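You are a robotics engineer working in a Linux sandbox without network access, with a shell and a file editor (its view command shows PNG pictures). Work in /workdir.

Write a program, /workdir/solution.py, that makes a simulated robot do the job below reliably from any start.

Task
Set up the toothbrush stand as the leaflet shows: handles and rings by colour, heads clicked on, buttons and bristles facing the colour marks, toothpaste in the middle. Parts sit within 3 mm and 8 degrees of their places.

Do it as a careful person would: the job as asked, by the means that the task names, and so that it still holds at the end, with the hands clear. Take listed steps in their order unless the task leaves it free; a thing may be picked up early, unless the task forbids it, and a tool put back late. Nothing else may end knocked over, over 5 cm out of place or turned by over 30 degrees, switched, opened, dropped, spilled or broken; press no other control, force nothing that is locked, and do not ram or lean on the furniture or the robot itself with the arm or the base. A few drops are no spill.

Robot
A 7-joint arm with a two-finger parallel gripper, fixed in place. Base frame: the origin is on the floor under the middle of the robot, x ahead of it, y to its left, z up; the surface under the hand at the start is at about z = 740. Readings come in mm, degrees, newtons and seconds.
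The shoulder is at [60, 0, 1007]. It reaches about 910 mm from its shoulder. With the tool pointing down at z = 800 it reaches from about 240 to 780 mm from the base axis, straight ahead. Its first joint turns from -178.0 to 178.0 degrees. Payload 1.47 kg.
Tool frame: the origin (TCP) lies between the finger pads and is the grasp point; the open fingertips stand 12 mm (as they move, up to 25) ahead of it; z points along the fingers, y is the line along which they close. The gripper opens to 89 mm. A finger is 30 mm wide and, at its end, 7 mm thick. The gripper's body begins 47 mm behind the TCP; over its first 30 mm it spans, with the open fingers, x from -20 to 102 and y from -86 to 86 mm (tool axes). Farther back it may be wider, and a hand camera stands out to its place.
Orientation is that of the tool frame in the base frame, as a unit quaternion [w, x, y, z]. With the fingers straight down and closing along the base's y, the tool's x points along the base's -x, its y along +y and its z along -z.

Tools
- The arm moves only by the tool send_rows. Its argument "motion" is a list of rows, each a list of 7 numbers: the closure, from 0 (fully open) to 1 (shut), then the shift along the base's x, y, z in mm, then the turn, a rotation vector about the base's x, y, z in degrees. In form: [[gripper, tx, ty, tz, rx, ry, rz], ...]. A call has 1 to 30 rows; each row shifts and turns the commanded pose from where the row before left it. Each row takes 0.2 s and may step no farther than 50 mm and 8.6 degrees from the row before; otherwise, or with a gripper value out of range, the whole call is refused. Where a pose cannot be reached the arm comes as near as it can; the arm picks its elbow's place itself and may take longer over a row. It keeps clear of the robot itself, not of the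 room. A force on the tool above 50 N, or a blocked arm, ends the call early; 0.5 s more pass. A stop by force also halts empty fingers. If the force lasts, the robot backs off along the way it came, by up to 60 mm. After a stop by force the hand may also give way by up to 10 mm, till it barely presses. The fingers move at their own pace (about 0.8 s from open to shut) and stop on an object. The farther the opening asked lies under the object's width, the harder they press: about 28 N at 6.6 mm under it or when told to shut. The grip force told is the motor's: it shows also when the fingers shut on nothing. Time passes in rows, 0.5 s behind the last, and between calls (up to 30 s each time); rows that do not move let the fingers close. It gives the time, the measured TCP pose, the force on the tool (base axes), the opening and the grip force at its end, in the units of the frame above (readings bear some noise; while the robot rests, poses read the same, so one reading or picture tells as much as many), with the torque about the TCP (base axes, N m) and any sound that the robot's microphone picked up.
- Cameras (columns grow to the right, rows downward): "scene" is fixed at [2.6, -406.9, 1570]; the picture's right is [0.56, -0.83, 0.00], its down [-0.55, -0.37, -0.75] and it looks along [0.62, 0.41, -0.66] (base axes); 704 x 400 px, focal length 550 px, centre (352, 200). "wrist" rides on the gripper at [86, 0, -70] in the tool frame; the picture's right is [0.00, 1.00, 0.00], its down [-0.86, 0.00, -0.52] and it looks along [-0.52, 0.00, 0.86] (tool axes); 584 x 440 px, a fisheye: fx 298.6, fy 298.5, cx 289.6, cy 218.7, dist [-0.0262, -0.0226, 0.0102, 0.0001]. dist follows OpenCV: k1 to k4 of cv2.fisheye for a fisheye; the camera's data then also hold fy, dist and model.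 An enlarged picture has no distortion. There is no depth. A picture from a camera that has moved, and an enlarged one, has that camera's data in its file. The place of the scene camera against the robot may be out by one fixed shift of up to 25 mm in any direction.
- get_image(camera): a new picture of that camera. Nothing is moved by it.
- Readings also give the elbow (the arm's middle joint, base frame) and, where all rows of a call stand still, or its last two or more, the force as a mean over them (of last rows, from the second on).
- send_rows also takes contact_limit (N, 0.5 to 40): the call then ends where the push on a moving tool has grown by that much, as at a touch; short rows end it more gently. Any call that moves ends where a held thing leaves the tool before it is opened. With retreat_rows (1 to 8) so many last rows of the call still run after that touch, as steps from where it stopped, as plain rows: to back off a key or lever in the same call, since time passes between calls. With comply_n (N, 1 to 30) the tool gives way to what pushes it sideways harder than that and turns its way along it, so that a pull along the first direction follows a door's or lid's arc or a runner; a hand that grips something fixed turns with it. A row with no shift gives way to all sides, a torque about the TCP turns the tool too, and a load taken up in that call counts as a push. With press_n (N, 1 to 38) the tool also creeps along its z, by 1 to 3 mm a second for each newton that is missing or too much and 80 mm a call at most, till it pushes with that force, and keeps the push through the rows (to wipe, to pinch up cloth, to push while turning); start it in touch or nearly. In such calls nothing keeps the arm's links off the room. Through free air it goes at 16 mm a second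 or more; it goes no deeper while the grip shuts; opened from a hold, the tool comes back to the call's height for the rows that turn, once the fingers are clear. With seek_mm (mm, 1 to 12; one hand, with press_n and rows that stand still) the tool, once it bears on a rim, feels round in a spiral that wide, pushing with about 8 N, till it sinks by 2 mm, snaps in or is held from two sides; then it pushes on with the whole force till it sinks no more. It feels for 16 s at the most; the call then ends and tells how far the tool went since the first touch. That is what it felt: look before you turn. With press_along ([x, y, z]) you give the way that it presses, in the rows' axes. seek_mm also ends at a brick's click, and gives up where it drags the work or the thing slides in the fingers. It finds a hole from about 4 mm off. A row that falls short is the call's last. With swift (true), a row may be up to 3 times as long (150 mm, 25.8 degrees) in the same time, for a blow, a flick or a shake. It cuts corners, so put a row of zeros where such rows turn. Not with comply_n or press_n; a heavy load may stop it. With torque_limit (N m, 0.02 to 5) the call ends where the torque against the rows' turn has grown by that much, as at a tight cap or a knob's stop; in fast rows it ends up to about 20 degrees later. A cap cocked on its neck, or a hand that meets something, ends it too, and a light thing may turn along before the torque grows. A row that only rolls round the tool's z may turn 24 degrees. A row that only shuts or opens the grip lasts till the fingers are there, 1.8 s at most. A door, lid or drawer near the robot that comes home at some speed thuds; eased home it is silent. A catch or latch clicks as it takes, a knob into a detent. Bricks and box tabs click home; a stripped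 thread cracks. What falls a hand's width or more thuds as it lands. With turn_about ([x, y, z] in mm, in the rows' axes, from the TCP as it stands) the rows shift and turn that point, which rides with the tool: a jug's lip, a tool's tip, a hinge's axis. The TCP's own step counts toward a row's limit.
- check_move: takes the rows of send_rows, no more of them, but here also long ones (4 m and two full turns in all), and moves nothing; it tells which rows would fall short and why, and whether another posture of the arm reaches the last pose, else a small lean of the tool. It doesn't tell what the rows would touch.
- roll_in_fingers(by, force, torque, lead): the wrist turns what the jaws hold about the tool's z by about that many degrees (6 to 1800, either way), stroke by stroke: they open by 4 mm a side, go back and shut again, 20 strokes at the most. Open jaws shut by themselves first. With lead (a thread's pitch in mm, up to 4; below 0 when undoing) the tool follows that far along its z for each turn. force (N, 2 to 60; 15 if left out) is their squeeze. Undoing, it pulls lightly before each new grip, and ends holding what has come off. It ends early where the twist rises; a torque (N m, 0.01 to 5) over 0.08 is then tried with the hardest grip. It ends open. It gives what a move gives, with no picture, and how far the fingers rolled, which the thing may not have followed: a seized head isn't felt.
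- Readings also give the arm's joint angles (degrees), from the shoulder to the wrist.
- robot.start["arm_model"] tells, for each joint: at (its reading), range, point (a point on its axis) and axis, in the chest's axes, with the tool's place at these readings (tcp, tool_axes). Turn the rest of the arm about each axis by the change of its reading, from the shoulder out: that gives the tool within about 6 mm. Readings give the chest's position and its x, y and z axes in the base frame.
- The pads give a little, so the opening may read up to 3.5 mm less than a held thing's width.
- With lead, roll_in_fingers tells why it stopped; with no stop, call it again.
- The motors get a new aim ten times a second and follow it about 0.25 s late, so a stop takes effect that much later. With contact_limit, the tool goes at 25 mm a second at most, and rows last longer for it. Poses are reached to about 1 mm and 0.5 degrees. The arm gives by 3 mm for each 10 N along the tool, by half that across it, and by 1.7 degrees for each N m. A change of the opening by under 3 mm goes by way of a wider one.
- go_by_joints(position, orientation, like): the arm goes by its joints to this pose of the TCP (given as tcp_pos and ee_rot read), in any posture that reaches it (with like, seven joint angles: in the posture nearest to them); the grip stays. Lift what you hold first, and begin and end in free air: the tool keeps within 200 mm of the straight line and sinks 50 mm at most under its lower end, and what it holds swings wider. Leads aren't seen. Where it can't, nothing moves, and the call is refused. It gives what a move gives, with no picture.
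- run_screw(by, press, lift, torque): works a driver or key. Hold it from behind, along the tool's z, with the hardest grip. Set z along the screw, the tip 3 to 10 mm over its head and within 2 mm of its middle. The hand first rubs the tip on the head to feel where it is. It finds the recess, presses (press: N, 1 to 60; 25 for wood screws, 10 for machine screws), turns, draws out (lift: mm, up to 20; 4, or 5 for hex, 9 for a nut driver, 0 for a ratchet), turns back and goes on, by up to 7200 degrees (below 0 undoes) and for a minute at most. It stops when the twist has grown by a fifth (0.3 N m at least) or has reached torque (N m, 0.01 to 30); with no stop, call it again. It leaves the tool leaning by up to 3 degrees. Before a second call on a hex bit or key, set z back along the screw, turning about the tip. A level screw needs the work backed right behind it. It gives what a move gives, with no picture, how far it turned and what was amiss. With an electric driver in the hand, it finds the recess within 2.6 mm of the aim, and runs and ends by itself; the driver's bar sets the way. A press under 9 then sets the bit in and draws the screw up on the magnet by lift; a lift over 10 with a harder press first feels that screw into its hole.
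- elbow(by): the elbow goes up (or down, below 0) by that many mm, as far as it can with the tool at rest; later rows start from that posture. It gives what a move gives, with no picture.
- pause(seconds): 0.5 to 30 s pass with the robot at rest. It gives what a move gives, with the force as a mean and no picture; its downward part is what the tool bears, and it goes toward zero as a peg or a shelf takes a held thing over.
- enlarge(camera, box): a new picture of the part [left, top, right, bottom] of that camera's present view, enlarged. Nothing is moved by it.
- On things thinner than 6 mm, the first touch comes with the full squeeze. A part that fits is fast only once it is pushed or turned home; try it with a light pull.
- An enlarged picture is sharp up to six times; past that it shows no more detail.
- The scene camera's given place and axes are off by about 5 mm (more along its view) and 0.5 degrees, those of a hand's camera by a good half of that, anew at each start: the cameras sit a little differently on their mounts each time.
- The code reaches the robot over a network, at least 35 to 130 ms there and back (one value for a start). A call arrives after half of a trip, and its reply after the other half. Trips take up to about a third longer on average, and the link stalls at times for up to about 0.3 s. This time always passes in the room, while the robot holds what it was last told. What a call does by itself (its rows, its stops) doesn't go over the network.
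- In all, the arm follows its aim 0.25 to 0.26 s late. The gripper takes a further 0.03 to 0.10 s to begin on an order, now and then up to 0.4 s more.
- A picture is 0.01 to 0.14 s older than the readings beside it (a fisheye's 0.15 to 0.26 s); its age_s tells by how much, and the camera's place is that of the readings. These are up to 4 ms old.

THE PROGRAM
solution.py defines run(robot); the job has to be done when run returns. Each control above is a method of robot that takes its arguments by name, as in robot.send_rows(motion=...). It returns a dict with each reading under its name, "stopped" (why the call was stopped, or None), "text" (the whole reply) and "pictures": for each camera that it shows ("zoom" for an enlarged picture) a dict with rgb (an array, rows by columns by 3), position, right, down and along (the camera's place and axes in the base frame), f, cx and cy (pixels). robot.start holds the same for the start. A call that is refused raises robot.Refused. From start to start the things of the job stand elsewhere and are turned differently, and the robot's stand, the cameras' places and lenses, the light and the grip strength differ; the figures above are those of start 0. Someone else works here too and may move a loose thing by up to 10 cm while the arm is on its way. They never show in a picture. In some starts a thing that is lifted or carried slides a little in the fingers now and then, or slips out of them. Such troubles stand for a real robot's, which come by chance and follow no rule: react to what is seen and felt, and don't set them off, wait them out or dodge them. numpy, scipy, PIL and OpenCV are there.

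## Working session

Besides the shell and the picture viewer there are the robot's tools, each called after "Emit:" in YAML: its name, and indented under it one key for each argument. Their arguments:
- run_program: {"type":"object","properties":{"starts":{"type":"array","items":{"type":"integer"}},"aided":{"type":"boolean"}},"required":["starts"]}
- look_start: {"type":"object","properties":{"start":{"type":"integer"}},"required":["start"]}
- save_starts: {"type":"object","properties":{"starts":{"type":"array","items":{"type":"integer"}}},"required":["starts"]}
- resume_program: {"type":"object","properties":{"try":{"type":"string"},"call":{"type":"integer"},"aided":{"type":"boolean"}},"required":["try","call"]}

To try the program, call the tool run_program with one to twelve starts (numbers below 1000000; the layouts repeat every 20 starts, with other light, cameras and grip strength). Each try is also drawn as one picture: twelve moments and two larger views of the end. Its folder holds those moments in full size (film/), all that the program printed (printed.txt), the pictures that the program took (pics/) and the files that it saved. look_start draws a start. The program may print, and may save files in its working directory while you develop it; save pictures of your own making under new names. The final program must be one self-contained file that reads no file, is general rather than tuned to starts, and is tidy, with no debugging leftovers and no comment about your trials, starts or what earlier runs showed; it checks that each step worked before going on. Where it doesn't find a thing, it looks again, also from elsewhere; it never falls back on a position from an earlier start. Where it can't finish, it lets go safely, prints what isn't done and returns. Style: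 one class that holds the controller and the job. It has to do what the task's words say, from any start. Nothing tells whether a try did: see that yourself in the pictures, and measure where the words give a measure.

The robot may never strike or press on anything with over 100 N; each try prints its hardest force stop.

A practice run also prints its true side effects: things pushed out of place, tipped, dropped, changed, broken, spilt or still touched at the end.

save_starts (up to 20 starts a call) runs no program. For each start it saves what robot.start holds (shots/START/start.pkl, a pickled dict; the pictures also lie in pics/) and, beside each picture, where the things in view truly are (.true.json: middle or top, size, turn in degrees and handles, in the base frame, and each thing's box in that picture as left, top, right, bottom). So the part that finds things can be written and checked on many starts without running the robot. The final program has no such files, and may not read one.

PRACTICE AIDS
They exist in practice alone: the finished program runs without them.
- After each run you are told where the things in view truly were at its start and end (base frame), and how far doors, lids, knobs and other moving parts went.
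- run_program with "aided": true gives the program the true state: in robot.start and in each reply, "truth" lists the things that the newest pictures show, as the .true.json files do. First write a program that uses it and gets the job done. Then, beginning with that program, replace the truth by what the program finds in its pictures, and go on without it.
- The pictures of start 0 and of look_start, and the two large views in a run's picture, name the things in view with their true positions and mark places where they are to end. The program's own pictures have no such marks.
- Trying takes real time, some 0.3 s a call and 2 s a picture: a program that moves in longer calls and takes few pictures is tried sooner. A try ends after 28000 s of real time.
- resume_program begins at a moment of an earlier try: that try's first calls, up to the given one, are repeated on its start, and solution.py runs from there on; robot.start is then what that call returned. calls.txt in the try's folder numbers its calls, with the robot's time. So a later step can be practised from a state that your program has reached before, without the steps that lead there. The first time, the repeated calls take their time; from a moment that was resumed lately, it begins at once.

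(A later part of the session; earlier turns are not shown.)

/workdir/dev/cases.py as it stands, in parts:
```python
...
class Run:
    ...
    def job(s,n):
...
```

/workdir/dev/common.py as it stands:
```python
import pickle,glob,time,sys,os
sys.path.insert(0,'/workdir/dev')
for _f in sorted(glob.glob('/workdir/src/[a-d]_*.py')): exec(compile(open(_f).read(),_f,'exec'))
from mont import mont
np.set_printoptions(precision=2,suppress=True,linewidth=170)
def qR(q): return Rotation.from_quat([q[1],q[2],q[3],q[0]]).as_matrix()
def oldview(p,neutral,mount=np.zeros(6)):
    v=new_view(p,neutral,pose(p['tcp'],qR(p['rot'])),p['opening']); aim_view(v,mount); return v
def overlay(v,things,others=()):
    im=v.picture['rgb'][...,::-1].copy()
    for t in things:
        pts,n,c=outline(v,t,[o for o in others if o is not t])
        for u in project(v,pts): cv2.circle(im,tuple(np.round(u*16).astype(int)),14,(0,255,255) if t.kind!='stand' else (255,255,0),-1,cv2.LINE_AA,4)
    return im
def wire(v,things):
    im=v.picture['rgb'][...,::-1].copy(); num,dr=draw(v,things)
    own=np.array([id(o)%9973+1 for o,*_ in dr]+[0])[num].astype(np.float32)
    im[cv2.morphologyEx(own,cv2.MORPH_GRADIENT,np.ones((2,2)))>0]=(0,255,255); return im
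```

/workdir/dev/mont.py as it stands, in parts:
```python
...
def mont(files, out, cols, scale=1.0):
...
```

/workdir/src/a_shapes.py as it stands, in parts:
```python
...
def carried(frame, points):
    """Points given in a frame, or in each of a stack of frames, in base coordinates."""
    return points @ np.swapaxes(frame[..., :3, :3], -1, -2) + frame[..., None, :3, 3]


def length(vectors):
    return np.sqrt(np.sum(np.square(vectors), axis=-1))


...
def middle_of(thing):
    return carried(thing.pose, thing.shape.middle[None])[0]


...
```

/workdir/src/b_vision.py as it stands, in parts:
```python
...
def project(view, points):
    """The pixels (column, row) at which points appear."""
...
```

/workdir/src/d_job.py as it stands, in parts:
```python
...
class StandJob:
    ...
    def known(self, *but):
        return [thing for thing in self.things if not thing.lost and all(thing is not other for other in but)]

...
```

Emit:
run_program:
  starts: [0,25]
  aided: true

```text
start 0: the program ran to its end; ended at 3049 s after 1983 calls; force stops 0; side effects: ut ring red on the floor; picture: runs/013_start0/film.png
truly, at the start (base frame, mm): toothbrush stand middle [666.0, 187.0, 766.0], turned -29.0 degrees; toothpaste dispenser middle [602.0, -242.0, 811.0], turned 50.0 degrees; red toothbrush handle middle [739.0, 458.0, 824.0], turned -73.0 degrees; red ring middle [538.0, -133.0, 744.0], turned 160.0 degrees; teal toothbrush handle middle [575.0, 412.0, 824.0], turned -91.0 degrees; teal ring middle [565.0, 38.0, 744.0], turned 109.0 degrees; purple toothbrush handle middle [606.0, 495.0, 824.0], turned -146.0 degrees; purple ring middle [606.0, -98.0, 744.0], turned 86.0 degrees; orange toothbrush handle middle [638.0, 369.0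, 824.0], turned -89.0 degrees; orange ring middle [455.0, 88.0, 744.0], turned 97.0 degrees; brush head middle [717.0, 9.0, 786.0], turned -78.0 degrees; brush head middle [727.0, -36.0, 786.0], turned -78.0 degrees; brush head middle [737.0, -81.0, 786.0], turned -78.0 degrees; brush head middle [747.0, -125.0, 786.0], turned -78.0 degrees
truly, at the end (base frame, mm): toothbrush stand middle [666.0, 187.0, 766.0], turned -29.0 degrees; toothpaste dispenser middle [666.0, 186.0, 833.0], turned 86.0 degrees; red toothbrush handle middle [553.0, 248.0, 846.0], turned -30.0 degrees; teal toothbrush handle middle [608.0, 219.0, 846.0], turned -31.0 degrees; teal ring middle [544.0, 2.0, 744.0], turned 103.0 degrees; purple toothbrush handle middle [723.0, 156.0, 846.0], turned -32.0 degrees; purple ring middle [723.0, 156.0, 906.0], turned 81.0 degrees; orange toothbrush handle middle [778.0, 126.0, 846.0], turned -31.0 degrees; orange ring middle [455.0, 88.0, 744.0], turned 97.0 degrees; brush head middle [717.0, 9.0, 786.0], turned -78.0 degrees; brush head middle [727.0, -36.0, 786.0], turned -78.0 degrees; brush head middle [737.0, -81.0, 786.0], turned -78.0 degrees; brush head middle [747.0, -125.0, 786.0], turned -78.0 degrees; brush head rack middle [734.0, -58.0, 751.0], turned -78.0 degrees
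ng on their way to the teal ring.
Setback: the orange ring is nowhere to be seen.
Setback: the purple ring is no longer where it was.
Setback: the fingers met something on their way to the teal ring.
Setback: the orange ring is nowhere to be seen.
Setback: the purple ring is no longer where it was.
Setback: the fingers met something on their way to the teal ring.
Setback: there is no view of the head.
Setback: there is no view of the head.
Setback: the head is nowhere to be seen.
Setback: there is no view of the head.
Setback: the orange ring is nowhere to be seen.
Setback: the purple ring is no longer where it was.
Setback: the fingers met something on their way to the teal ring.
Setback: the red ring is no longer where it was.
Setback: the orange ring is nowhere to be seen.
Setback: the purple ring is no longer where it was.
Setback: the fingers met something on their way to the teal ring.
Setback: the red ring is no longer where it was.
Setback: the orange ring is nowhere to be seen.
Setback: the purple ring is no longer where it was.
Setback: the fingers met something on their way to the teal ring.
Setback: the red ring is no longer where it was.
Setback: the orange ring is nowhere to be seen.
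Setback: the purple ring is no longer where it was.
Setback: the fingers met something on their way to the teal ring.
Setback: the red ring is no longer where it was.
Setback: the purple handle is no longer where it was.
Setback: the arm fell short of its aim.
Setback: the arm fell short of its aim.
Setback: the arm fell short of its aim.
Setback: the purple handle is no longer where it was.
Setback: the purple handle is no longer where it was.
Setback: the purple handle is no longer where it was.
Setback: the orange ring is nowhere to be seen.
Setback: the fingers met something on their way to the teal ring.
Setback: the red ring is nowhere to be seen.
Setback: the orange ring is nowhere to be seen.
Setback: the fingers met something on their way to the teal ring.
Setback: the red ring is nowhere to be seen.
Setback: the orange ring is nowhere to be seen.
Setback: the fingers met something on their way to the teal ring.
Setback: the red ring is nowhere to be seen.
Setback: the orange ring is nowhere to be seen.
Setback: the fingers met something on their way to the teal ring.
Setback: the red ring is nowhere to be seen.
Not done: purple handle, teal handle, red handle, orange ring, purple ring, teal ring, red ring, orange head, purple head, teal head, red head.

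start 25: the program ran to its end; ended at 2643 s after 1766 calls; force stops 0; side effects: none; picture: runs/013_start25/film.png
truly, at the start (base frame, mm): toothbrush stand middle [742.0, 114.0, 766.0], turned -76.0 degrees; toothpaste dispenser middle [530.0, -127.0, 811.0], turned -123.0 degrees; red toothbrush handle middle [580.0, 404.0, 824.0], turned -47.0 degrees; red ring middle [510.0, -248.0, 744.0], turned 8.0 degrees; teal toothbrush handle middle [478.0, 260.0, 824.0], turned -99.0 degrees; teal ring middle [480.0, 29.0, 744.0], turned 12.0 degrees; purple toothbrush handle middle [597.0, 346.0, 824.0], turned -114.0 degrees; purple ring middle [448.0, -110.0, 744.0], turned 58.0 degrees; orange toothbrush handle middle [664.0, 327.0, 824.0], turned -106.0 degrees; orange ring middle [552.0, 68.0, 744.0], turned -83.0 degrees; brush head middle [773.0, -147.0, 786.0], turned -115.0 degrees; brush head middle [753.0, -188.0, 786.0], turned -115.0 degrees; brush head middle [734.0, -230.0, 786.0], turned -115.0 degrees; brush head middle [714.0, -272.0, 786.0], turned -115.0 degrees
truly, at the end (base frame, mm): toothbrush stand middle [742.0, 114.0, 766.0], turned -76.0 degrees; toothpaste dispenser middle [742.0, 113.0, 833.0], turned -139.0 degrees; red toothbrush handle middle [712.0, 237.0, 846.0], turned -79.0 degrees; red ring middle [713.0, 237.0, 906.0], turned 15.0 degrees; teal toothbrush handle middle [727.0, 178.0, 846.0], turned -70.0 degrees; teal ring middle [727.0, 178.0, 906.0], turned -10.0 degrees; purple toothbrush handle middle [513.0, 166.0, 824.0], turned -25.0 degrees; purple ring middle [513.0, 165.0, 884.0], turned 95.0 degrees; orange toothbrush handle middle [771.0, -11.0, 846.0], turned -79.0 degrees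; orange ring middle [550.0, 65.0, 744.0], turned -83.0 degrees; brush head middle [773.0, -147.0, 786.0], turned -115.0 degrees; brush head middle [753.0, -188.0, 786.0], turned -115.0 degrees; brush head middle [734.0, -230.0, 786.0], turned -115.0 degrees; brush head middle [714.0, -272.0, 786.0], turned -115.0 degrees; brush head rack middle [745.0, -210.0, 751.0], turned -115.0 degrees
back: the orange ring is nowhere to be seen.
Setback: the teal ring is no longer where it was.
Setback: the orange ring is nowhere to be seen.
Setback: the teal ring is no longer where it was.
Setback: the orange ring is nowhere to be seen.
Setback: the teal ring is no longer where it was.
Setback: there is no view of the head.
Setback: there is no view of the head.
Setback: there is no view of the head.
Setback: there is no view of the head.
Setback: the head is nowhere to be seen.
Setback: the head is nowhere to be seen.
Setback: there is no view of the head.
Setback: there is no view of the head.
Setback: the arm fell short of its aim.
Setback: the arm fell short of its aim.
Setback: the arm fell short of its aim.
Setback: the arm fell short of its aim.
Setback: the teal handle is nowhere to be seen.
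Setback: the purple handle is no longer where it was.
Setback: the teal handle is no longer where it was.
Setback: the purple handle is no longer where it was.
Setback: the teal handle is no longer where it was.
Setback: the purple handle is no longer where it was.
Setback: the teal handle is no longer where it was.
Setback: the orange ring is nowhere to be seen.
Setback: the red ring is no longer where it was.
Setback: the orange ring is nowhere to be seen.
Setback: the red ring is no longer where it was.
Setback: the orange ring is nowhere to be seen.
Setback: the red ring is no longer where it was.
Setback: the orange ring is nowhere to be seen.
Setback: the red ring is no longer where it was.
Setback: the purple handle is no longer where it was.
Setback: the red handle is no longer where it was.
Setback: the teal handle is no longer where it was.
Setback: the purple handle is no longer where it was.
Setback: the red handle is no longer where it was.
Setback: the teal handle is no longer where it was.
Setback: the purple handle is no longer where it was.
Setback: the red handle is no longer where it was.
Setback: the teal handle is no longer where it was.
Setback: the purple handle is no longer where it was.
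Setback: the red handle is no longer where it was.
Setback: the teal handle is no longer where it was.
Setback: the orange ring is nowhere to be seen.
Setback: the orange ring is nowhere to be seen.
Setback: the orange ring is nowhere to be seen.
Setback: the orange ring is nowhere to be seen.
Not done: orange handle, purple handle, red handle, teal handle, orange ring, purple ring, red ring, teal ring, orange head, purple head, red head, teal head.
```

```bash
cd /workdir; tail -1 runs/013_start0/log.txt; grep -v '^   \.' runs/013_start0/log.txt | cut -c1-200 | head -110
```

```text
END real 3235 cpu 503 calls 1983 pics 823 clock 3049
S0 leaflet 0.46 [ 835.4 -190.7  740. ] err [-3.1 -4.9  0. ] yaw -0 tilt 0/0
S1 stand 0.51 [661.6 186.9 740. ] err [-4.4 -0.1  0. ] yaw 0 tilt 0/0
S2 red handle 0.81 [736.3 455.2 740. ] err [-3.2 -2.7 -0.3] yaw -21 tilt 0/0
S3 teal handle 0.73 [573.1 409.8 740. ] err [-1.5 -1.9 -0.3] yaw -147 tilt 0/0
S4 purple handle 0.76 [603.7 492.5 740. ] err [-1.9 -2.3 -0.3] yaw -102 tilt 0/0
S5 orange handle 0.76 [635.3 366.7 740. ] err [-3.2 -2.2 -0.3] yaw -11 tilt 0/0
S6 paste 0.75 [ 597.3 -240.3  740. ] err [-4.7  1.7  0. ] yaw 0 tilt 0/0
S7 rack 0.73 [729.  -57.3 740. ] err [-5.   0.7 -6. ] yaw 1 tilt 0/0
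S8 red ring 0.77 [ 534.2 -132.1  740. ] err [-3.8  0.9  0.5] yaw 0 tilt 0/0
S9 teal ring 0.61 [560.8  37.5 740. ] err [-4.2 -0.5  0.5] yaw 0 tilt 0/0
S10 purple ring 0.74 [601.  -97.5 740. ] err [-5.   0.5  0.5] yaw 0 tilt 0/0
S11 orange ring -0.20 [454.5  87.3 740. ] err [-0.5 -0.7  0.5] yaw 0 tilt 0/0
M13 stand  P13 f455 ok q 0.72 0.44 moved [ 2.1 -2.  -0.1] [ 0.  -0.   0.5]  err [-2.3 -2.1 -0.1] yaw 1 tilt 0/0
CAL [-1.95, -2.29, -1.46, -0.1, 0.01, -0.3] table 739.66 ('red', 'teal', 'purple', 'orange') (np.float64(0.7340604839752688), 0) [665.1 187.9 739.7] -28.5 err [-0.9  0.9 -0.3] yaw 0 tilt 0/0
M21 rack  P20 f934 ok q 0.49 0.66 moved [4.6 0.4 0.1] [ 0.  -0.  -0.5]  err [-0.4  1.1 -6.2] yaw 0 tilt 0/0
M23 orange handle  P21 f1178 ok q 0.79 0.68 moved [1.7 3.6 0.1] [ 0.  -0.   7.2] faced err [-1.4  1.3 -0.5] yaw -4 tilt 0/0
FIT orange handle [280.6  21.9   0.   64.1]
G 51 [] stand 0.58/0.9 red handle 0.49/0.9 teal handle 0.57/0.8 purple handle 0.63/0.9 orange handle 0.63/0.9 rack 0.55/0.5
PLAN orange handle to stand lean 18 cost 0.4 [777.  127.  761.7]
M25 orange handle  P23 f1411 ok q 0.87 0.47 moved [ 0.6 -0.   0.1] [0.  0.  0.3] faced err [-0.8  1.2 -0.5] yaw -3 tilt 0/0
M27 orange handle held P24 f591 ok q 0.56 0.31 moved [-0.1  0.5  1. ] [-0.7 -0.2  0.6] faced err [-1.3  0.6  0.6] yaw -3 tilt 1/1
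M29 orange handle on stand P25 f955 ok q 0.80 0.72 moved [-0.1  0.   0.4] [ 0.6 -0.2  7. ] faced err [-0.8 -0.   0.2] yaw 3 tilt 1/0
FIT orange handle [0.8 0.8 0.6 6.9]
G 78 [] leaflet 0.47/0.5 stand 0.34/0.9 red handle 0.68/0.9 teal handle 0.50/0.9 purple handle 0.50/0.9
PLAN orange handle to stand lean 30 cost 0.1 [777.  127.  761.7]
M31 orange handle on stand P27 f1667 ok q 0.93 0.69 moved [-0.2 -0.   0. ] [-0.3  0.5 -0.1] faced err [-0.3  0.4  0.2] yaw 3 tilt 0/0
M33 orange handle held P28 f840 ok q 0.44 0.23 moved [ 0.4 -0.8 -3.4] [-0.4 -0.1  0.6] faced err [-0.9  1.  -2.9] yaw 4 tilt 1/1
M35 orange handle on stand P29 f956 ok q 0.65 0.75 moved [0.5 0.9 0.9] [-0.  -0.1 -1.7] faced err [-0.3  1.6 -2.2] yaw 2 tilt 0/0
FIT orange handle [1.  1.6 0.1 1.4]
M37 purple handle  P30 f1187 ok q 0.83 0.69 moved [2.1 3.8 0.1] [-0.   0.  99.6]  err [-0.5  1.8 -0.5] yaw -3 tilt 0/0
M39 purple handle  P31 f1198 ok q 0.84 0.72 moved [-0.2 -0.3  0.4] [0.  0.  0.2]  err [-0.7  1.5 -0.1] yaw -2 tilt 0/0
M41 purple handle  P32 f1168 ok q 0.80 0.78 moved [ 0.   0.2 -0.2] [ 0.   0.  -3.4] faced err [-0.7  1.7 -0.3] yaw -6 tilt 0/0
FIT purple handle [359.4  21.7   0.  123.3]
G 117 [] stand 0.31/0.9 red handle 0.31/0.9 teal handle 0.35/0.9 purple handle 0.78/0.9
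PLAN purple handle to table lean 18 cost 6.4 [427.7 308.5 739.7]
M43 purple handle  P34 f1412 ok q 0.87 0.63 moved [0.5 0.1 0.1] [0.  0.  0.6] faced err [-0.1  1.8 -0.3] yaw -5 tilt 0/0
M45 purple handle held P35 f605 ok q 0.69 0.56 moved [-0.6  0.6 -0.5] [-0.2 -0.2  0.8] faced err [-2.1  0.1 -0.8] yaw -4 tilt 0/0
M47 purple handle  P36 f1182 ok q 0.72 0.65 moved [-0.5 -0.3  0. ] [ 0.   0.  -1.9] faced err [-1.3  0.7 -0.4] yaw -6 tilt 0/0
FIT purple handle [333.6  21.7   0.1   5.3]
G 142 [] stand 0.55/0.9 red handle 0.69/0.9 teal handle 0.62/0.9 purple handle 0.72/0.9
PLAN purple handle to stand lean 18 cost 0.4 [722.8 156.5 761.7]
M49 purple handle  P38 f1408 ok q 0.91 0.62 moved [ 0.6 -0.   0.1] [-0.  -0.   0.2] faced err [-0.8  0.7 -0.3] yaw -6 tilt 0/0
M51 purple handle held P39 f589 ok q 0.57 0.28 moved [ 1.7  1.7 -1.1] [ 0.8 -0.6  0.4] faced err [ 0.  -0.   0.2] yaw -4 tilt 1/1
M53 purple handle on stand P40 f957 ok q 0.83 0.77 moved [-0.   0.6  0.3] [ 0.5 -0.5  1.2] faced err [-1.5  0.5  0.2] yaw -3 tilt 1/0
FIT purple handle [1.3 0.8 0.6 1.3]
M55 teal handle  P41 f1180 ok q 0.83 0.70 moved [1.3 3.2 0.1] [ -0.   -0.  137.2] faced err [-1.1  1.1 -0.5] yaw -10 tilt 0/0
FIT teal handle [196.6  21.9   0.   72.1]
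G 172 [] stand 0.54/0.6 red handle 0.67/0.9 teal handle 0.74/0.9 rack 0.59/0.6
PLAN teal handle to stand lean 18 cost 0.4 [607.4 219.3 761.7]
M57 teal handle  P43 f1431 ok q 0.91 0.60 moved [0.7 0.6 0.1] [0. 0. 0.] faced err [-0.4  1.7 -0.5] yaw -10 tilt 0/0
PRINT Setback: the teal handle slipped out of the fingers.
M59 red handle  P44 f1189 ok q 0.77 0.66 moved [2.2 3.9 0.2] [-0.  -0.  24.7] faced err [-1.   1.  -0.4] yaw 4 tilt 0/0
FIT red handle [280.4  21.8   0.   40.4]
G 192 [] stand 0.23/0.8 red handle 0.69/0.9 rack 0.58/0.5
PLAN red handle to stand lean 30 cost 0.4 [553.2 248.7 761.7]
M61 red handle  P46 f1625 ok q 0.87 0.72 moved [0.1 0.2 0.1] [-0.   0.  -0.6] faced err [-0.9  1.2 -0.4] yaw 3 tilt 0/0
M63 red handle held P47 f837 ok q 0.62 0.41 moved [1.  0.7 0.3] [-0.6 -1.3  1. ] faced err [-0.5  0.9 -0.8] yaw 4 tilt 1/1
M65 red handle on stand P48 f955 ok q 0.83 0.77 moved [-0.2  0.1  0.4] [ 0.5 -0.1 -7.8] faced err [-1.1 -0.3  0.1] yaw -4 tilt 1/0
FIT red handle [0.5 0.7 0.6 7.7]
G 219 [] stand 0.38/0.9 rack 0.62/0.8
PLAN red handle to stand lean 18 cost 0.3 [553.2 248.7 761.7]
M67 red handle on stand P50 f1412 ok q 0.92 0.60 moved [ 0.4 -0.7  0.2] [-0.6  0.4 -0. ] faced err [-0.1 -0.1  0.2] yaw -4 tilt 0/0
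M69 red handle held P51 f595 ok q 0.60 0.30 moved [-1.7  2.   0.5] [0.8 0.8 0.5] faced err [-0.   0.4 -0.3] yaw -3 tilt 1/1
M71 red handle on stand P52 f951 ok q 0.83 0.77 moved [-1.6  0.8  0.4] [ 0.7 -0.2  0.9] faced err [-1.5 -0.1  0.4] yaw -3 tilt 1/0
FIT red handle [0.5 1.  0.7 0.9]
S72 teal handle 0.79 [582.2 407.7 739.7] err [-0.3  3.7 -0.6] yaw -7 tilt 0/0
M74 teal handle  P55 f879 ok q 0.81 0.69 moved [-1.3 -3.   0.3] [ 0.  -0.  10.2] faced err [-1.6  0.7 -0.3] yaw 3 tilt 0/0
FIT teal handle [187.4  21.7   0.   53.4]
G 255 [] stand 0.51/0.7 teal handle 0.75/0.9 rack 0.53/0.6
PLAN teal handle to stand lean 18 cost 0.5 [607.4 219.3 761.7]
M76 teal handle  P57 f1422 ok q 0.90 0.58 moved [0.3 0.7 0.1] [-0.  -0.  -0.1] faced err [-1.3  1.4 -0.2] yaw 3 tilt 0/0
M78 teal handle held P58 f592 ok q 0.59 0.39 moved [ 0.2 -0.7 -0.5] [-0.9 -1.   1.2] faced err [-1.1  0.1 -0.1] yaw 5 tilt 1/1
M80 teal handle on stand P59 f964 ok q 0.81 0.75 moved [0.7 0.8 0.5] [ 0.2  0.  -8.6] faced err [-1.4  0.4 -0. ] yaw -4 tilt 0/0
FIT teal handle [1.3 0.6 0.4 8.5]
G 280 [] stand 0.29/0.9 rack 0.61/0.8
PLAN teal handle to stand lean 18 cost 0.3 [607.4 219.3 761.7]
M82 teal handle on stand P61 f1431 ok q 0.90 0.63 moved [ 0.3 -0.6  0.2] [-0.2  0.3  0.1] faced err [-0.6  0.2  0.1] yaw -4 tilt 0/0
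M84 teal handle held P62 f592 ok q 0.56 0.24 moved [-0.3 -0.3 -0.9] [-0.2  0.3  0.1] faced err [ 0.1 -0.1 -0.2] yaw -5 tilt 0/0
M86 teal handle on stand P63 f958 ok q 0.81 0.77 moved [-0.6  1.   0.4] [ 0.3 -0.1  1.1] faced err [-1.2 -0.   0.2] yaw -4 tilt 1/0
FIT teal handle [0.8 0.8 0.5 0.9]
S87 orange ring -1.00 False ?
S88 orange ring -0.26 [455.3  89.2 739.7] err [0.3 1.2 0.2] yaw 0 tilt 0/0
S89 orange ring -0.18 [455.8  89.1 739.7] err [0.8 1.1 0.2] yaw 0 tilt 0/0
PRINT Setback: the orange ring is nowhere to be seen.
M91 purple ring  P94 f1823 ok q 0.69 0.76 moved [4.4 0.2 0.1] [-0.  0.  0.]  err [-0.7  0.8  0.3] yaw 0 tilt 0/0
FIT purple ring [281.1 159.6   0.6   0. ]
G 358 [] leaflet 0.32/0.4 paste 0.50/0.9 rack 0.70/0.7
PLAN purple ring to purple handle lean 15 cost 1.0 [722.4 156.4 902.5]
M93 purple ring  P96 f1823 ok q 0.52 0.74 moved [-0.3 -0.2 -0.1] [ 0.  0. -0.]  err [-0.9  0.6  0.1] yaw 0 tilt 0/0
M95 purple ring held P97 f1332 ok q 0.55 0.43 moved [-1.8  0.2 -2.4] [ 1.5 -0.6  0. ]  err [-1.8  0.6 -3.2] yaw 0 tilt 2/1
M96 purple handle on stand P97 f1332 ok q 0.95 0.47 moved [0.6 0.8 0.1] [-0.3  0.1 -0.1] faced err [-0.7  1.6  0.3] yaw -3 tilt 0/0
M98 purple handle on stand P98 f1823 ok q 0.73 0.53 moved [-0.8 -1.1  0.2] [-0.1 -0.   1.8] faced err [-1.5  0.7  0.5] yaw -2 tilt 0/0
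M99 purple ring on handle P98 f1823 ok q 0.86 0.56 moved [ 1.6  1.1 -0.3] [ 0.4 -0.2  0. ]  err [ 0.6  1.3 -2.4] yaw 0 tilt 1/0
FIT purple ring [2.5 3.6 0.5 0. ]
G 378 [] leaflet 0.48/0.8 stand 0.48/0.8 rack 0.63/0.6
PLAN purple ring to purple handle lean 15 cost 0.3 [722.4 157.  902.8]
M101 purple ring on handle P100 f1826 FAIL q 0.85 0.00 moved [0. 0. 0.] [0. 0. 0.]  err [ 0.6  1.3 -2.4] yaw 0 tilt 1/0
PRINT Setback: the purple ring is no longer where it was.
M103 teal ring  P101 f1821 ok q 0.63 0.73 moved [ 2.9  1.4 -0. ] [ 0.  0. -0.]  err [-1.2  0.9  0.1] yaw 0 tilt 0/0
FIT teal ring [186.5 161.3   0.5   0. ]
G 387 [] leaflet 0.36/0.5 stand 0.44/0.7 paste 0.58/0.9 rack 0.66/0.8
PLAN teal ring to teal handle lean 15 cost 1.1 [606.8 219.  902.5]
M105 teal ring  P103 f1826 ok q 0.39 0.62 moved [ 0.1 -0.1 -0.1] [ 0. -0.  0.]  err [-1.2  0.8  0.1] yaw 0 tilt 0/0
M107 teal ring held P104 f1301 ok q 0.36 0.33 moved [-3.5 -4.   0. ] [-20.   10.9  -0.1]  err [-3.1 -2.4 -3.4] yaw 0 tilt 22/2
M108 teal handle on stand P104 f1301 ok q 0.91 0.44 moved [-0.   0.9  0.1] [-0.2  0.2  0. ] faced err [-0.9  1.1  0.3] yaw -4 tilt 0/0
M110 teal ring held P105 f1818 ok q 0.40 0.25 moved [-0.5 -0.7 -1.6] [-3.1  1.4  0. ]  err [-2.7 -1.  -6.4] yaw 0 tilt 3/20
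M111 teal handle on stand P105 f1818 FAIL q 0.56 0.19 moved [0. 0. 0.] [0. 0. 0.] faced err [-0.9  1.1  0.3] yaw -4 tilt 0/0
PRINT Setback: the teal handle isn't where it was.
M113 teal ring held P106 f1826 ok q 0.41 0.25 moved [ 0.2 -1.2 -8.7] [-6.1  2.9  0. ]  err [ -2.   -2.1 -15.8] yaw 0 tilt 7/23
M115 red ring  P107 f1821 ok q 0.54 0.76 moved [ 3.3  0.4 -0.1] [ 0.  0. -0.]  err [-0.5  1.3  0. ] yaw 0 tilt 0/0
```

```bash
cd /workdir; grep -v '^   \.' runs/013_start0/log.txt | cut -c1-180 | awk 'NR>110' | grep -v 'orange ring\|^G ' | head -120
```

```text
FIT red ring [381.4 159.    0.7   0. ]
PLAN red ring to red handle lean 15 cost 1.2 [552.3 247.7 902.7]
M117 red ring  P109 f1826 ok q 0.64 0.71 moved [ 0.2 -0.4 -0.1] [ 0. -0.  0.]  err [-0.3  0.9 -0.1] yaw 0 tilt 0/0
M119 red ring held P110 f1313 ok q 0.75 0.59 moved [-2.5 -1.  -1.1] [-0.1  0.4  0. ]  err [-1.2 -0.3 -2.4] yaw 0 tilt 1/1
M120 red handle on stand P110 f1313 ok q 0.95 0.42 moved [0.5 0.8 0.1] [-0.3  0.1  0. ] faced err [-0.8  1.1  0.4] yaw -3 tilt 0/0
M122 red ring held P111 f1325 ok q 0.74 0.61 moved [ 0.4  0.3 -0.3] [-0.  -0.3 -0. ]  err [-1.2  0.4 -2.9] yaw 0 tilt 1/1
M123 red handle on stand P111 f1325 ok q 0.96 0.48 moved [ 0.4  0.3 -0. ] [-0.  -0.   0.1] faced err [-0.5  1.3  0.4] yaw -3 tilt 0/0
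M125 red handle on stand P112 f1823 ok q 0.72 0.45 moved [-1.2 -1.5  0.2] [-0.   0.1 -0.4] faced err [-1.6 -0.2  0.6] yaw -3 tilt 0/0
M126 red ring on handle P112 f1823 ok q 0.71 0.49 moved [0.2 1.8 2.7] [ 0.7 -0.4  0. ]  err [-0.5  0.6  0.5] yaw 0 tilt 2/0
FIT red ring [1.3 0.9 1.2 0. ]
M131 purple handle on stand P143 f1823 ok q 0.75 0.54 moved [-0.2  0.2  0.2] [ 0.  -0.   0.9] faced err [-1.7  0.9  0.7] yaw -1 tilt 0/0
M132 purple ring on handle P143 f1823 ok q 0.84 0.57 moved [ 0.3  0.2 -0.7] [0.7 0.7 0. ]  err [ 0.6  1.6 -2.9] yaw 0 tilt 2/0
FIT purple ring [2.8 4.4 1.4 0. ]
PLAN purple ring to purple handle lean 15 cost 0.4 [722.2 157.2 903. ]
M134 purple ring on handle P145 f1823 FAIL q 0.82 0.00 moved [0. 0. 0.] [0. 0. 0.]  err [ 0.6  1.6 -2.9] yaw 0 tilt 2/0
PRINT Setback: the purple ring is no longer where it was.
M136 teal ring  P146 f1821 ok q 0.86 0.76 moved [3.6 3.6 0. ] [ 0. -0.  0.]  err [-0.4  1.7 -5.7] yaw 0 tilt 0/0
FIT teal ring [226.6 167.6   0.2   0. ]
PLAN teal ring to teal handle lean 15 cost 2.8 [607.2 220.3 902.6]
M138 teal ring  P148 f1823 ok q 0.57 0.67 moved [-1.1 -2.5  0. ] [0. 0. 0.]  err [-1.6 -0.8 -5.7] yaw 0 tilt 0/0
PRINT Setback: the fingers met something on their way to the teal ring.
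M145 purple handle on stand P180 f1823 ok q 0.74 0.55 moved [-0.1 -0.1  0.2] [-0.  -0.   0.2] faced err [-1.8  0.8  0.8] yaw -0 tilt 0/0
M146 purple ring on handle P180 f1823 ok q 0.85 0.56 moved [ 0.3  0.1 -0.7] [-0.1 -0.1  0. ]  err [ 0.9  1.6 -3.4] yaw 0 tilt 1/0
FIT purple ring [3.2 5.  1.3 0. ]
PLAN purple ring to purple handle lean 15 cost 0.4 [722.1 157.  903.1]
M148 purple ring on handle P182 f1823 FAIL q 0.83 0.00 moved [0. 0. 0.] [0. 0. 0.]  err [ 0.9  1.6 -3.4] yaw 0 tilt 1/0
PRINT Setback: the purple ring is no longer where it was.
M150 teal ring  P183 f1821 ok q 0.86 0.76 moved [ 0.9  2.3 -0.1] [-0. -0.  0.]  err [-0.7  1.5 -5.8] yaw 0 tilt 0/0
FIT teal ring [226.8 167.7   0.2   0. ]
PLAN teal ring to teal handle lean 15 cost 2.8 [607.2 220.3 902.6]
M152 teal ring  P185 f1826 ok q 0.58 0.68 moved [-1.2 -2.4  0. ] [-0.  0.  0.]  err [-1.9 -0.9 -5.7] yaw 0 tilt 0/0
PRINT Setback: the fingers met something on their way to the teal ring.
M157 purple handle on stand P216 f1823 ok q 0.74 0.54 moved [ 0.3 -0.   0.1] [ 0.  -0.   0.2] faced err [-1.5  0.7  1. ] yaw -0 tilt 0/0
M158 purple ring on handle P216 f1823 ok q 0.84 0.53 moved [ 0.3  0.2 -0.5] [ 0.6 -0.2  0. ]  err [ 1.4  1.7 -3.8] yaw 0 tilt 2/0
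FIT purple ring [3.5 5.5 1.8 0. ]
PLAN purple ring to purple handle lean 15 cost 0.4 [722.4 157.  903.3]
M160 purple ring on handle P218 f1826 FAIL q 0.81 0.00 moved [0. 0. 0.] [0. 0. 0.]  err [ 1.4  1.7 -3.8] yaw 0 tilt 2/0
PRINT Setback: the purple ring is no longer where it was.
M162 teal ring  P219 f1823 ok q 0.86 0.77 moved [1.4 2.4 0. ] [0. 0. 0.]  err [-0.5  1.6 -5.7] yaw 0 tilt 0/0
FIT teal ring [226.7 167.6   0.2   0. ]
PLAN teal ring to teal handle lean 15 cost 2.8 [607.2 220.3 902.6]
M164 teal ring  P221 f1826 ok q 0.58 0.69 moved [-1.3 -2.4  0. ] [-0.  0.  0.]  err [-1.8 -0.8 -5.7] yaw 0 tilt 0/0
PRINT Setback: the fingers met something on their way to the teal ring.
M166 head on rack P222 f1823 FAIL q 0.60 -0.04 moved [0. 0. 0.] [0. 0. 0.] faced err [ 0.1  1.2 -0.4] yaw 0 tilt 0/0
M168 rack  P223 f936 ok q 0.43 0.66 moved [-0.3 -0.2 -0.4] [-0.  0. -0.]  err [-0.7  0.9 -6.6] yaw 0 tilt 0/0
M170 head on rack P224 f1823 FAIL q 0.60 -0.09 moved [0. 0. 0.] [0. 0. 0.] faced err [-0.2  1.  -0.8] yaw 0 tilt 0/0
S171 head 0.58 [854.7  20.  739.7] err [138.9   9.7 -10.5] yaw 121 tilt 0/0
M173 head  P227 f1577 ok q 0.43 0.33 moved [23.   0.9  0. ] [  0.   -0.  -40.4]  err [150.8  55.1 -10.5] yaw 80 tilt 0/0
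M175 head  P228 f1823 ok q 0.35 0.39 moved [12.   0.9 -0.1] [-0.   0.   0.6]  err [162.8  56.  -10.5] yaw 81 tilt 0/0
M177 head  P229 f1823 FAIL q 0.16 0.27 moved [0. 0. 0.] [0. 0. 0.]  err [162.8  56.  -10.5] yaw 81 tilt 0/0
S178 head 0.75 [1136.6  240.   746.5] err [422.2 195.2 -39.5] yaw 82 tilt 89/0
PRINT Setback: there is no view of the head.
M180 head on rack P242 f1823 FAIL q 0.57 0.09 moved [0. 0. 0.] [0. 0. 0.] faced err [-0.4  1.  -0.8] yaw 0 tilt 0/0
M182 rack  P243 f931 ok q 0.44 0.63 moved [ 0.1  0.1 -0.3] [-0. -0. -0.]  err [-0.7  1.1 -6.9] yaw 0 tilt 0/0
M184 head on rack P244 f1823 FAIL q 0.66 0.15 moved [0. 0. 0.] [0. 0. 0.] faced err [-0.3  1.2 -1.1] yaw 0 tilt 0/0
S185 head 0.77 [1000.    52.   739.7] err [284.3  44.2 -10.5] yaw -149 tilt 0/0
M187 head  P247 f1770 FAIL q 0.00 -0.80 moved [0. 0. 0.] [0. 0. 0.]  err [284.3  44.2 -10.5] yaw -149 tilt 0/0
S188 head 0.73 [1062.6   26.1  739.7] err [337.4  61.6 -10.5] yaw 153 tilt 0/0
M190 head  P260 f1725 FAIL q 0.05 -0.70 moved [0. 0. 0.] [0. 0. 0.]  err [337.4  61.6 -10.5] yaw 153 tilt 0/0
S191 head 0.82 [1103.1   29.2  739.7] err [377.6  66.2 -10.5] yaw -158 tilt 0/0
PRINT Setback: there is no view of the head.
M193 head on rack P261 f1823 FAIL q 0.67 -0.10 moved [0. 0. 0.] [0. 0. 0.] faced err [-0.6  1.2 -1.1] yaw 0 tilt 0/0
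M195 rack  P262 f951 ok q 0.50 0.66 moved [-0.3  0.3 -0.7] [ 0. -0.  0.]  err [-1.   1.4 -7.6] yaw 0 tilt 0/0
M197 head on rack P263 f1823 FAIL q 0.65 0.18 moved [0. 0. 0.] [0. 0. 0.] faced err [-0.9  1.5 -1.7] yaw 0 tilt 0/0
S198 head 0.80 [804.8 -62.3 747. ] err [ 33.3   8.7 -38.1] yaw 138 tilt 89/0
M200 head  P266 f1502 FAIL q 0.07 0.48 moved [0. 0. 0.] [0. 0. 0.]  err [ 33.3   8.7 -38.1] yaw 138 tilt 89/0
S201 head 0.76 [1092.1   30.2  739.7] err [366.7  67.1 -10.5] yaw -160 tilt 0/0
M203 head  P279 f1577 FAIL q 0.00 0.00 moved [0. 0. 0.] [0. 0. 0.]  err [366.7  67.1 -10.5] yaw -160 tilt 0/0
S204 head 0.70 [984.7  24.8 739.7] err [259.4  60.3 -10.5] yaw 153 tilt 0/0
M206 head  P280 f1739 FAIL q 0.06 -0.08 moved [0. 0. 0.] [0. 0. 0.]  err [259.4  60.3 -10.5] yaw 153 tilt 0/0
S207 head 0.68 [ 491.5 -537.3  746.8] err [-226.1 -391.6  -39.9] yaw -156 tilt 88/0
M209 head  P281 f1518 FAIL q 0.05 0.59 moved [0. 0. 0.] [0. 0. 0.]  err [-226.1 -391.6  -39.9] yaw -156 tilt 88/0
S210 head 0.67 [ 428.7 -545.6  747. ] err [-350.1 -403.9  -39.8] yaw -40 tilt 88/0
M212 head  P298 f1585 FAIL q 0.05 0.54 moved [0. 0. 0.] [0. 0. 0.]  err [-350.1 -403.9  -39.8] yaw -40 tilt 88/0
S213 head 0.76 [ 464.2 -505.2  746.9] err [-318.7 -379.1  -40. ] yaw -14 tilt 88/0
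M215 head  P299 f1595 FAIL q 0.23 0.57 moved [0. 0. 0.] [0. 0. 0.]  err [-318.7 -379.1  -40. ] yaw -14 tilt 88/0
S216 head 0.70 [ 486.5 -502.1  746.9] err [-229.6 -395.2  -40. ] yaw 138 tilt 89/0
M218 head  P300 f1505 FAIL q 0.01 0.59 moved [0. 0. 0.] [0. 0. 0.]  err [-229.6 -395.2  -40. ] yaw 138 tilt 89/0
PRINT Setback: the head is nowhere to be seen.
M220 head on rack P301 f1823 FAIL q 0.70 -0.07 moved [0. 0. 0.] [0. 0. 0.] faced err [-1.1  0.6 -1.7] yaw 0 tilt 0/0
M222 rack  P302 f946 ok q 0.52 0.66 moved [ 0.4  0.  -0.4] [-0. -0.  0.]  err [-0.6  1.4 -8. ] yaw 0 tilt 0/0
M224 head on rack P303 f1823 FAIL q 0.70 0.17 moved [0. 0. 0.] [0. 0. 0.] faced err [-0.7  0.6 -2.1] yaw 0 tilt 0/0
S225 head 0.75 [ 812.8 -108.8  746.7] err [ 30.9   7.8 -39.7] yaw 1 tilt 88/0
M227 head  P306 f1547 FAIL q 0.12 0.29 moved [0. 0. 0.] [0. 0. 0.]  err [ 30.9   7.8 -39.7] yaw 1 tilt 88/0
S228 head 0.74 [1039.9   25.7  739.7] err [314.6  61.2 -10.5] yaw 152 tilt 0/0
M230 head  P319 f1579 FAIL q 0.03 -0.63 moved [0. 0. 0.] [0. 0. 0.]  err [314.6  61.2 -10.5] yaw 152 tilt 0/0
S231 head 0.75 [1085.6   27.4  739.7] err [360.3  62.9 -10.5] yaw 152 tilt 0/0
M233 head  P320 f1583 FAIL q 0.00 -0.16 moved [0. 0. 0.] [0. 0. 0.]  err [360.3  62.9 -10.5] yaw 152 tilt 0/0
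S234 head 0.70 [1139.2  144.1  748.3] err [419.5 170.9 -38. ] yaw -97 tilt 88/0
PRINT Setback: there is no view of the head.
M236 paste  P321 f1202 ok q 0.68 0.67 moved [ 4.  -0.2 -0.2] [ 0.  0. -0.]  err [-0.7  1.5 -0.5] yaw 0 tilt 0/0
FIT middle paste [433.1  22.2   0.    0. ]
PLAN paste to stand lean 30 cost 1.3 [665.1 187.9 761.7]
M238 paste  P323 f1423 ok q 0.27 0.63 moved [-0.4  0.  -0. ] [-0.  0. -0.]  err [-1.   1.6 -0.5] yaw 0 tilt 0/0
M240 paste held P324 f823 ok q 0.74 0.57 moved [ 0.4  1.1 -1.2] [-0.3 -0.6 -0. ]  err [-1.2  1.2 -0.8] yaw 0 tilt 1/1
M242 paste on stand P325 f1184 ok q 0.78 0.67 moved [1.1 0.7 0.6] [ 0.3 -0.2 -0. ]  err [-0.4  1.3 -0.2] yaw 0 tilt 1/0
FIT middle paste [1.1 0.2 0.7 0. ]
M244 paste on stand P326 f1197 ok q 0.78 0.67 moved [-0.3 -0.4  0.2] [-0.1  0.   0. ]  err [-0.7  1.   0. ] yaw 0 tilt 1/0
FIT middle paste [0.9 0.4 0.6 0. ]
M246 orange handle on stand P327 f965 ok q 0.71 0.74 moved [-0.4  0.2  0.7] [ 0.2 -0.1 -6.4] faced err [-0.8  1.5 -1.5] yaw -4 tilt 0/0
FIT orange handle [0.6 0.9 0.2 7.8]
M248 purple handle on stand P328 f958 ok q 0.76 0.69 moved [-0.2 -0.   0.2] [ 0.5 -0.1  4.4] faced err [-1.8 -0.1  1.1] yaw 4 tilt 1/0
FIT purple handle [1.  1.8 0.9 8.7]
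M250 red handle on stand P329 f951 ok q 0.83 0.68 moved [0.2 0.1 0.3] [ 0.3 -0.3  6.2] faced err [-1.6 -0.6  0.9] yaw 3 tilt 1/0
FIT red handle [0.1 1.5 0.8 6.8]
M252 red handle on stand P330 f1823 ok q 0.77 0.45 moved [ 0.2 -0.4  0.2] [-0.4  0.1  0.3] faced err [-1.2 -0.4  1.1] yaw 4 tilt 0/0
M253 red ring on handle P330 f1823 ok q 0.85 0.74 moved [ 0.7  1.  -2.6] [ 0.4  0.2 -0. ]  err [ 0.4  1.4 -1.6] yaw 0 tilt 2/0
FIT red ring [2.5 3.6 1.5 0. ]
M255 teal handle on stand P331 f951 ok q 0.82 0.78 moved [-0.3 -1.1  0.3] [ 0.3 -0.2 -0.1] faced err [-1.5 -0.4  0.5] yaw -4 tilt 1/0
FIT teal handle [0.6 1.2 0.7 0.9]
M257 orange handle on stand P332 f950 ok q 0.77 0.76 moved [-0.3 -0.2  0.6] [ 0.2 -0.1 -0.2] faced err [-1.3  1.  -1. ] yaw -5 tilt 0/0
FIT orange handle [0.3 0.3 0.4 8. ]
PLAN orange handle to stand lean 18 cost 0.3 [777.  127.  761.7]
M259 orange handle on stand P334 f1409 ok q 0.70 0.61 moved [ 0.2 -1.3  0.4] [-0.3  0.3  0.3] faced err [-0.7  0.1 -0.5] yaw -4 tilt 0/0
M261 orange handle held P335 f592 ok q 0.59 0.29 moved [ 0.  -0.1  1.7] [0.  0.3 0.1] faced err [-0.3  0.6  0.4] yaw -3 tilt 0/0
M263 orange handle on stand P336 f958 ok q 0.81 0.71 moved [-0.5  0.4  0.4] [ 0.5 -0.4  7.2] faced err [-1.5 -0.3  0.5] yaw 4 tilt 1/0
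FIT orange handle [0.1 1.2 0.7 7.1]
PLAN orange handle to stand lean 18 cost 0.3 [777.  127.  761.7]
M265 orange handle on stand P338 f1433 ok q 0.74 0.63 moved [ 0.7 -0.2  0.2] [-0.5  0.5 -0.3] faced err [-0.1  0.3  0.7] yaw 3 tilt 0/0
M267 orange handle held P339 f590 ok q 0.63 0.32 moved [-0.2  0.1 -1. ] [0.1 0.3 0.3] faced err [-0.4  0.5  0.1] yaw 4 tilt 0/0
```

```bash
cd /workdir; cat >> dev/cases.py <<'E'
    def show(s,ns,out='a',cols=4,scale=.62,result=True,crop=None):
        ims=[]
        for n in ns:
            j,t,V,c=s.job(n); v=V[-1]
            if result and c['what']=='measure': t.pose=c['result']
            im=overlay(v,[t],j.known(t)) if c['what']=='measure' else v.picture['rgb'][...,::-1].copy()
            if crop:
                u=project(v,carried(t.pose,np.array([crop[0]],float)))[0]; h=crop[1]*v.picture['f']/length(middle_of(t)-v.origin)
                im=cv2.resize(cv2.getRectSubPix(im,(int(2*h),int(2*h)),tuple(u)),(584,584),interpolation=cv2.INTER_CUBIC)
            cv2.putText(im,str(n),(5,30),0,1,(255,0,0),2); ims.append(im)
        mont(ims,'/workdir/view/%s.png'%out,cols,scale)
E
cat > /tmp/v.py <<'E'
exec(open('/workdir/dev/cases.py').read())
R=Run('013_start0'); R.show([23,29,41,47,55,59,65,80],crop=((0,0,95),35))
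E
python /tmp/v.py
```

```text
(no output)
```

View /workdir/view/a.png

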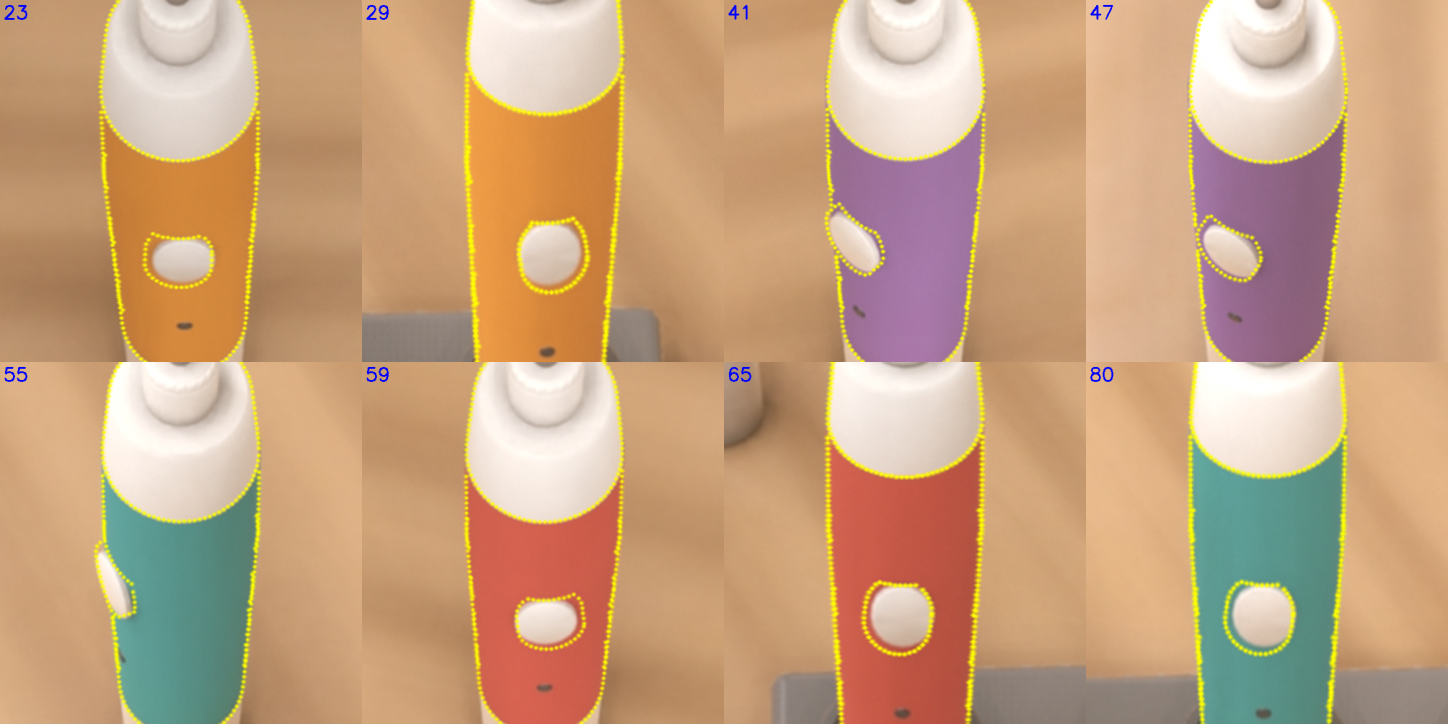

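```bash
cd /workdir; cat > /tmp/v.py <<'E'
exec(open('/workdir/dev/cases.py').read())
R=Run('013_start0'); R.show([93,95,99,101,107,110,119,126,136,138,166,180],crop=((0,0,5),32),cols=4)
E
python /tmp/v.py
```

```text
(no output)
```

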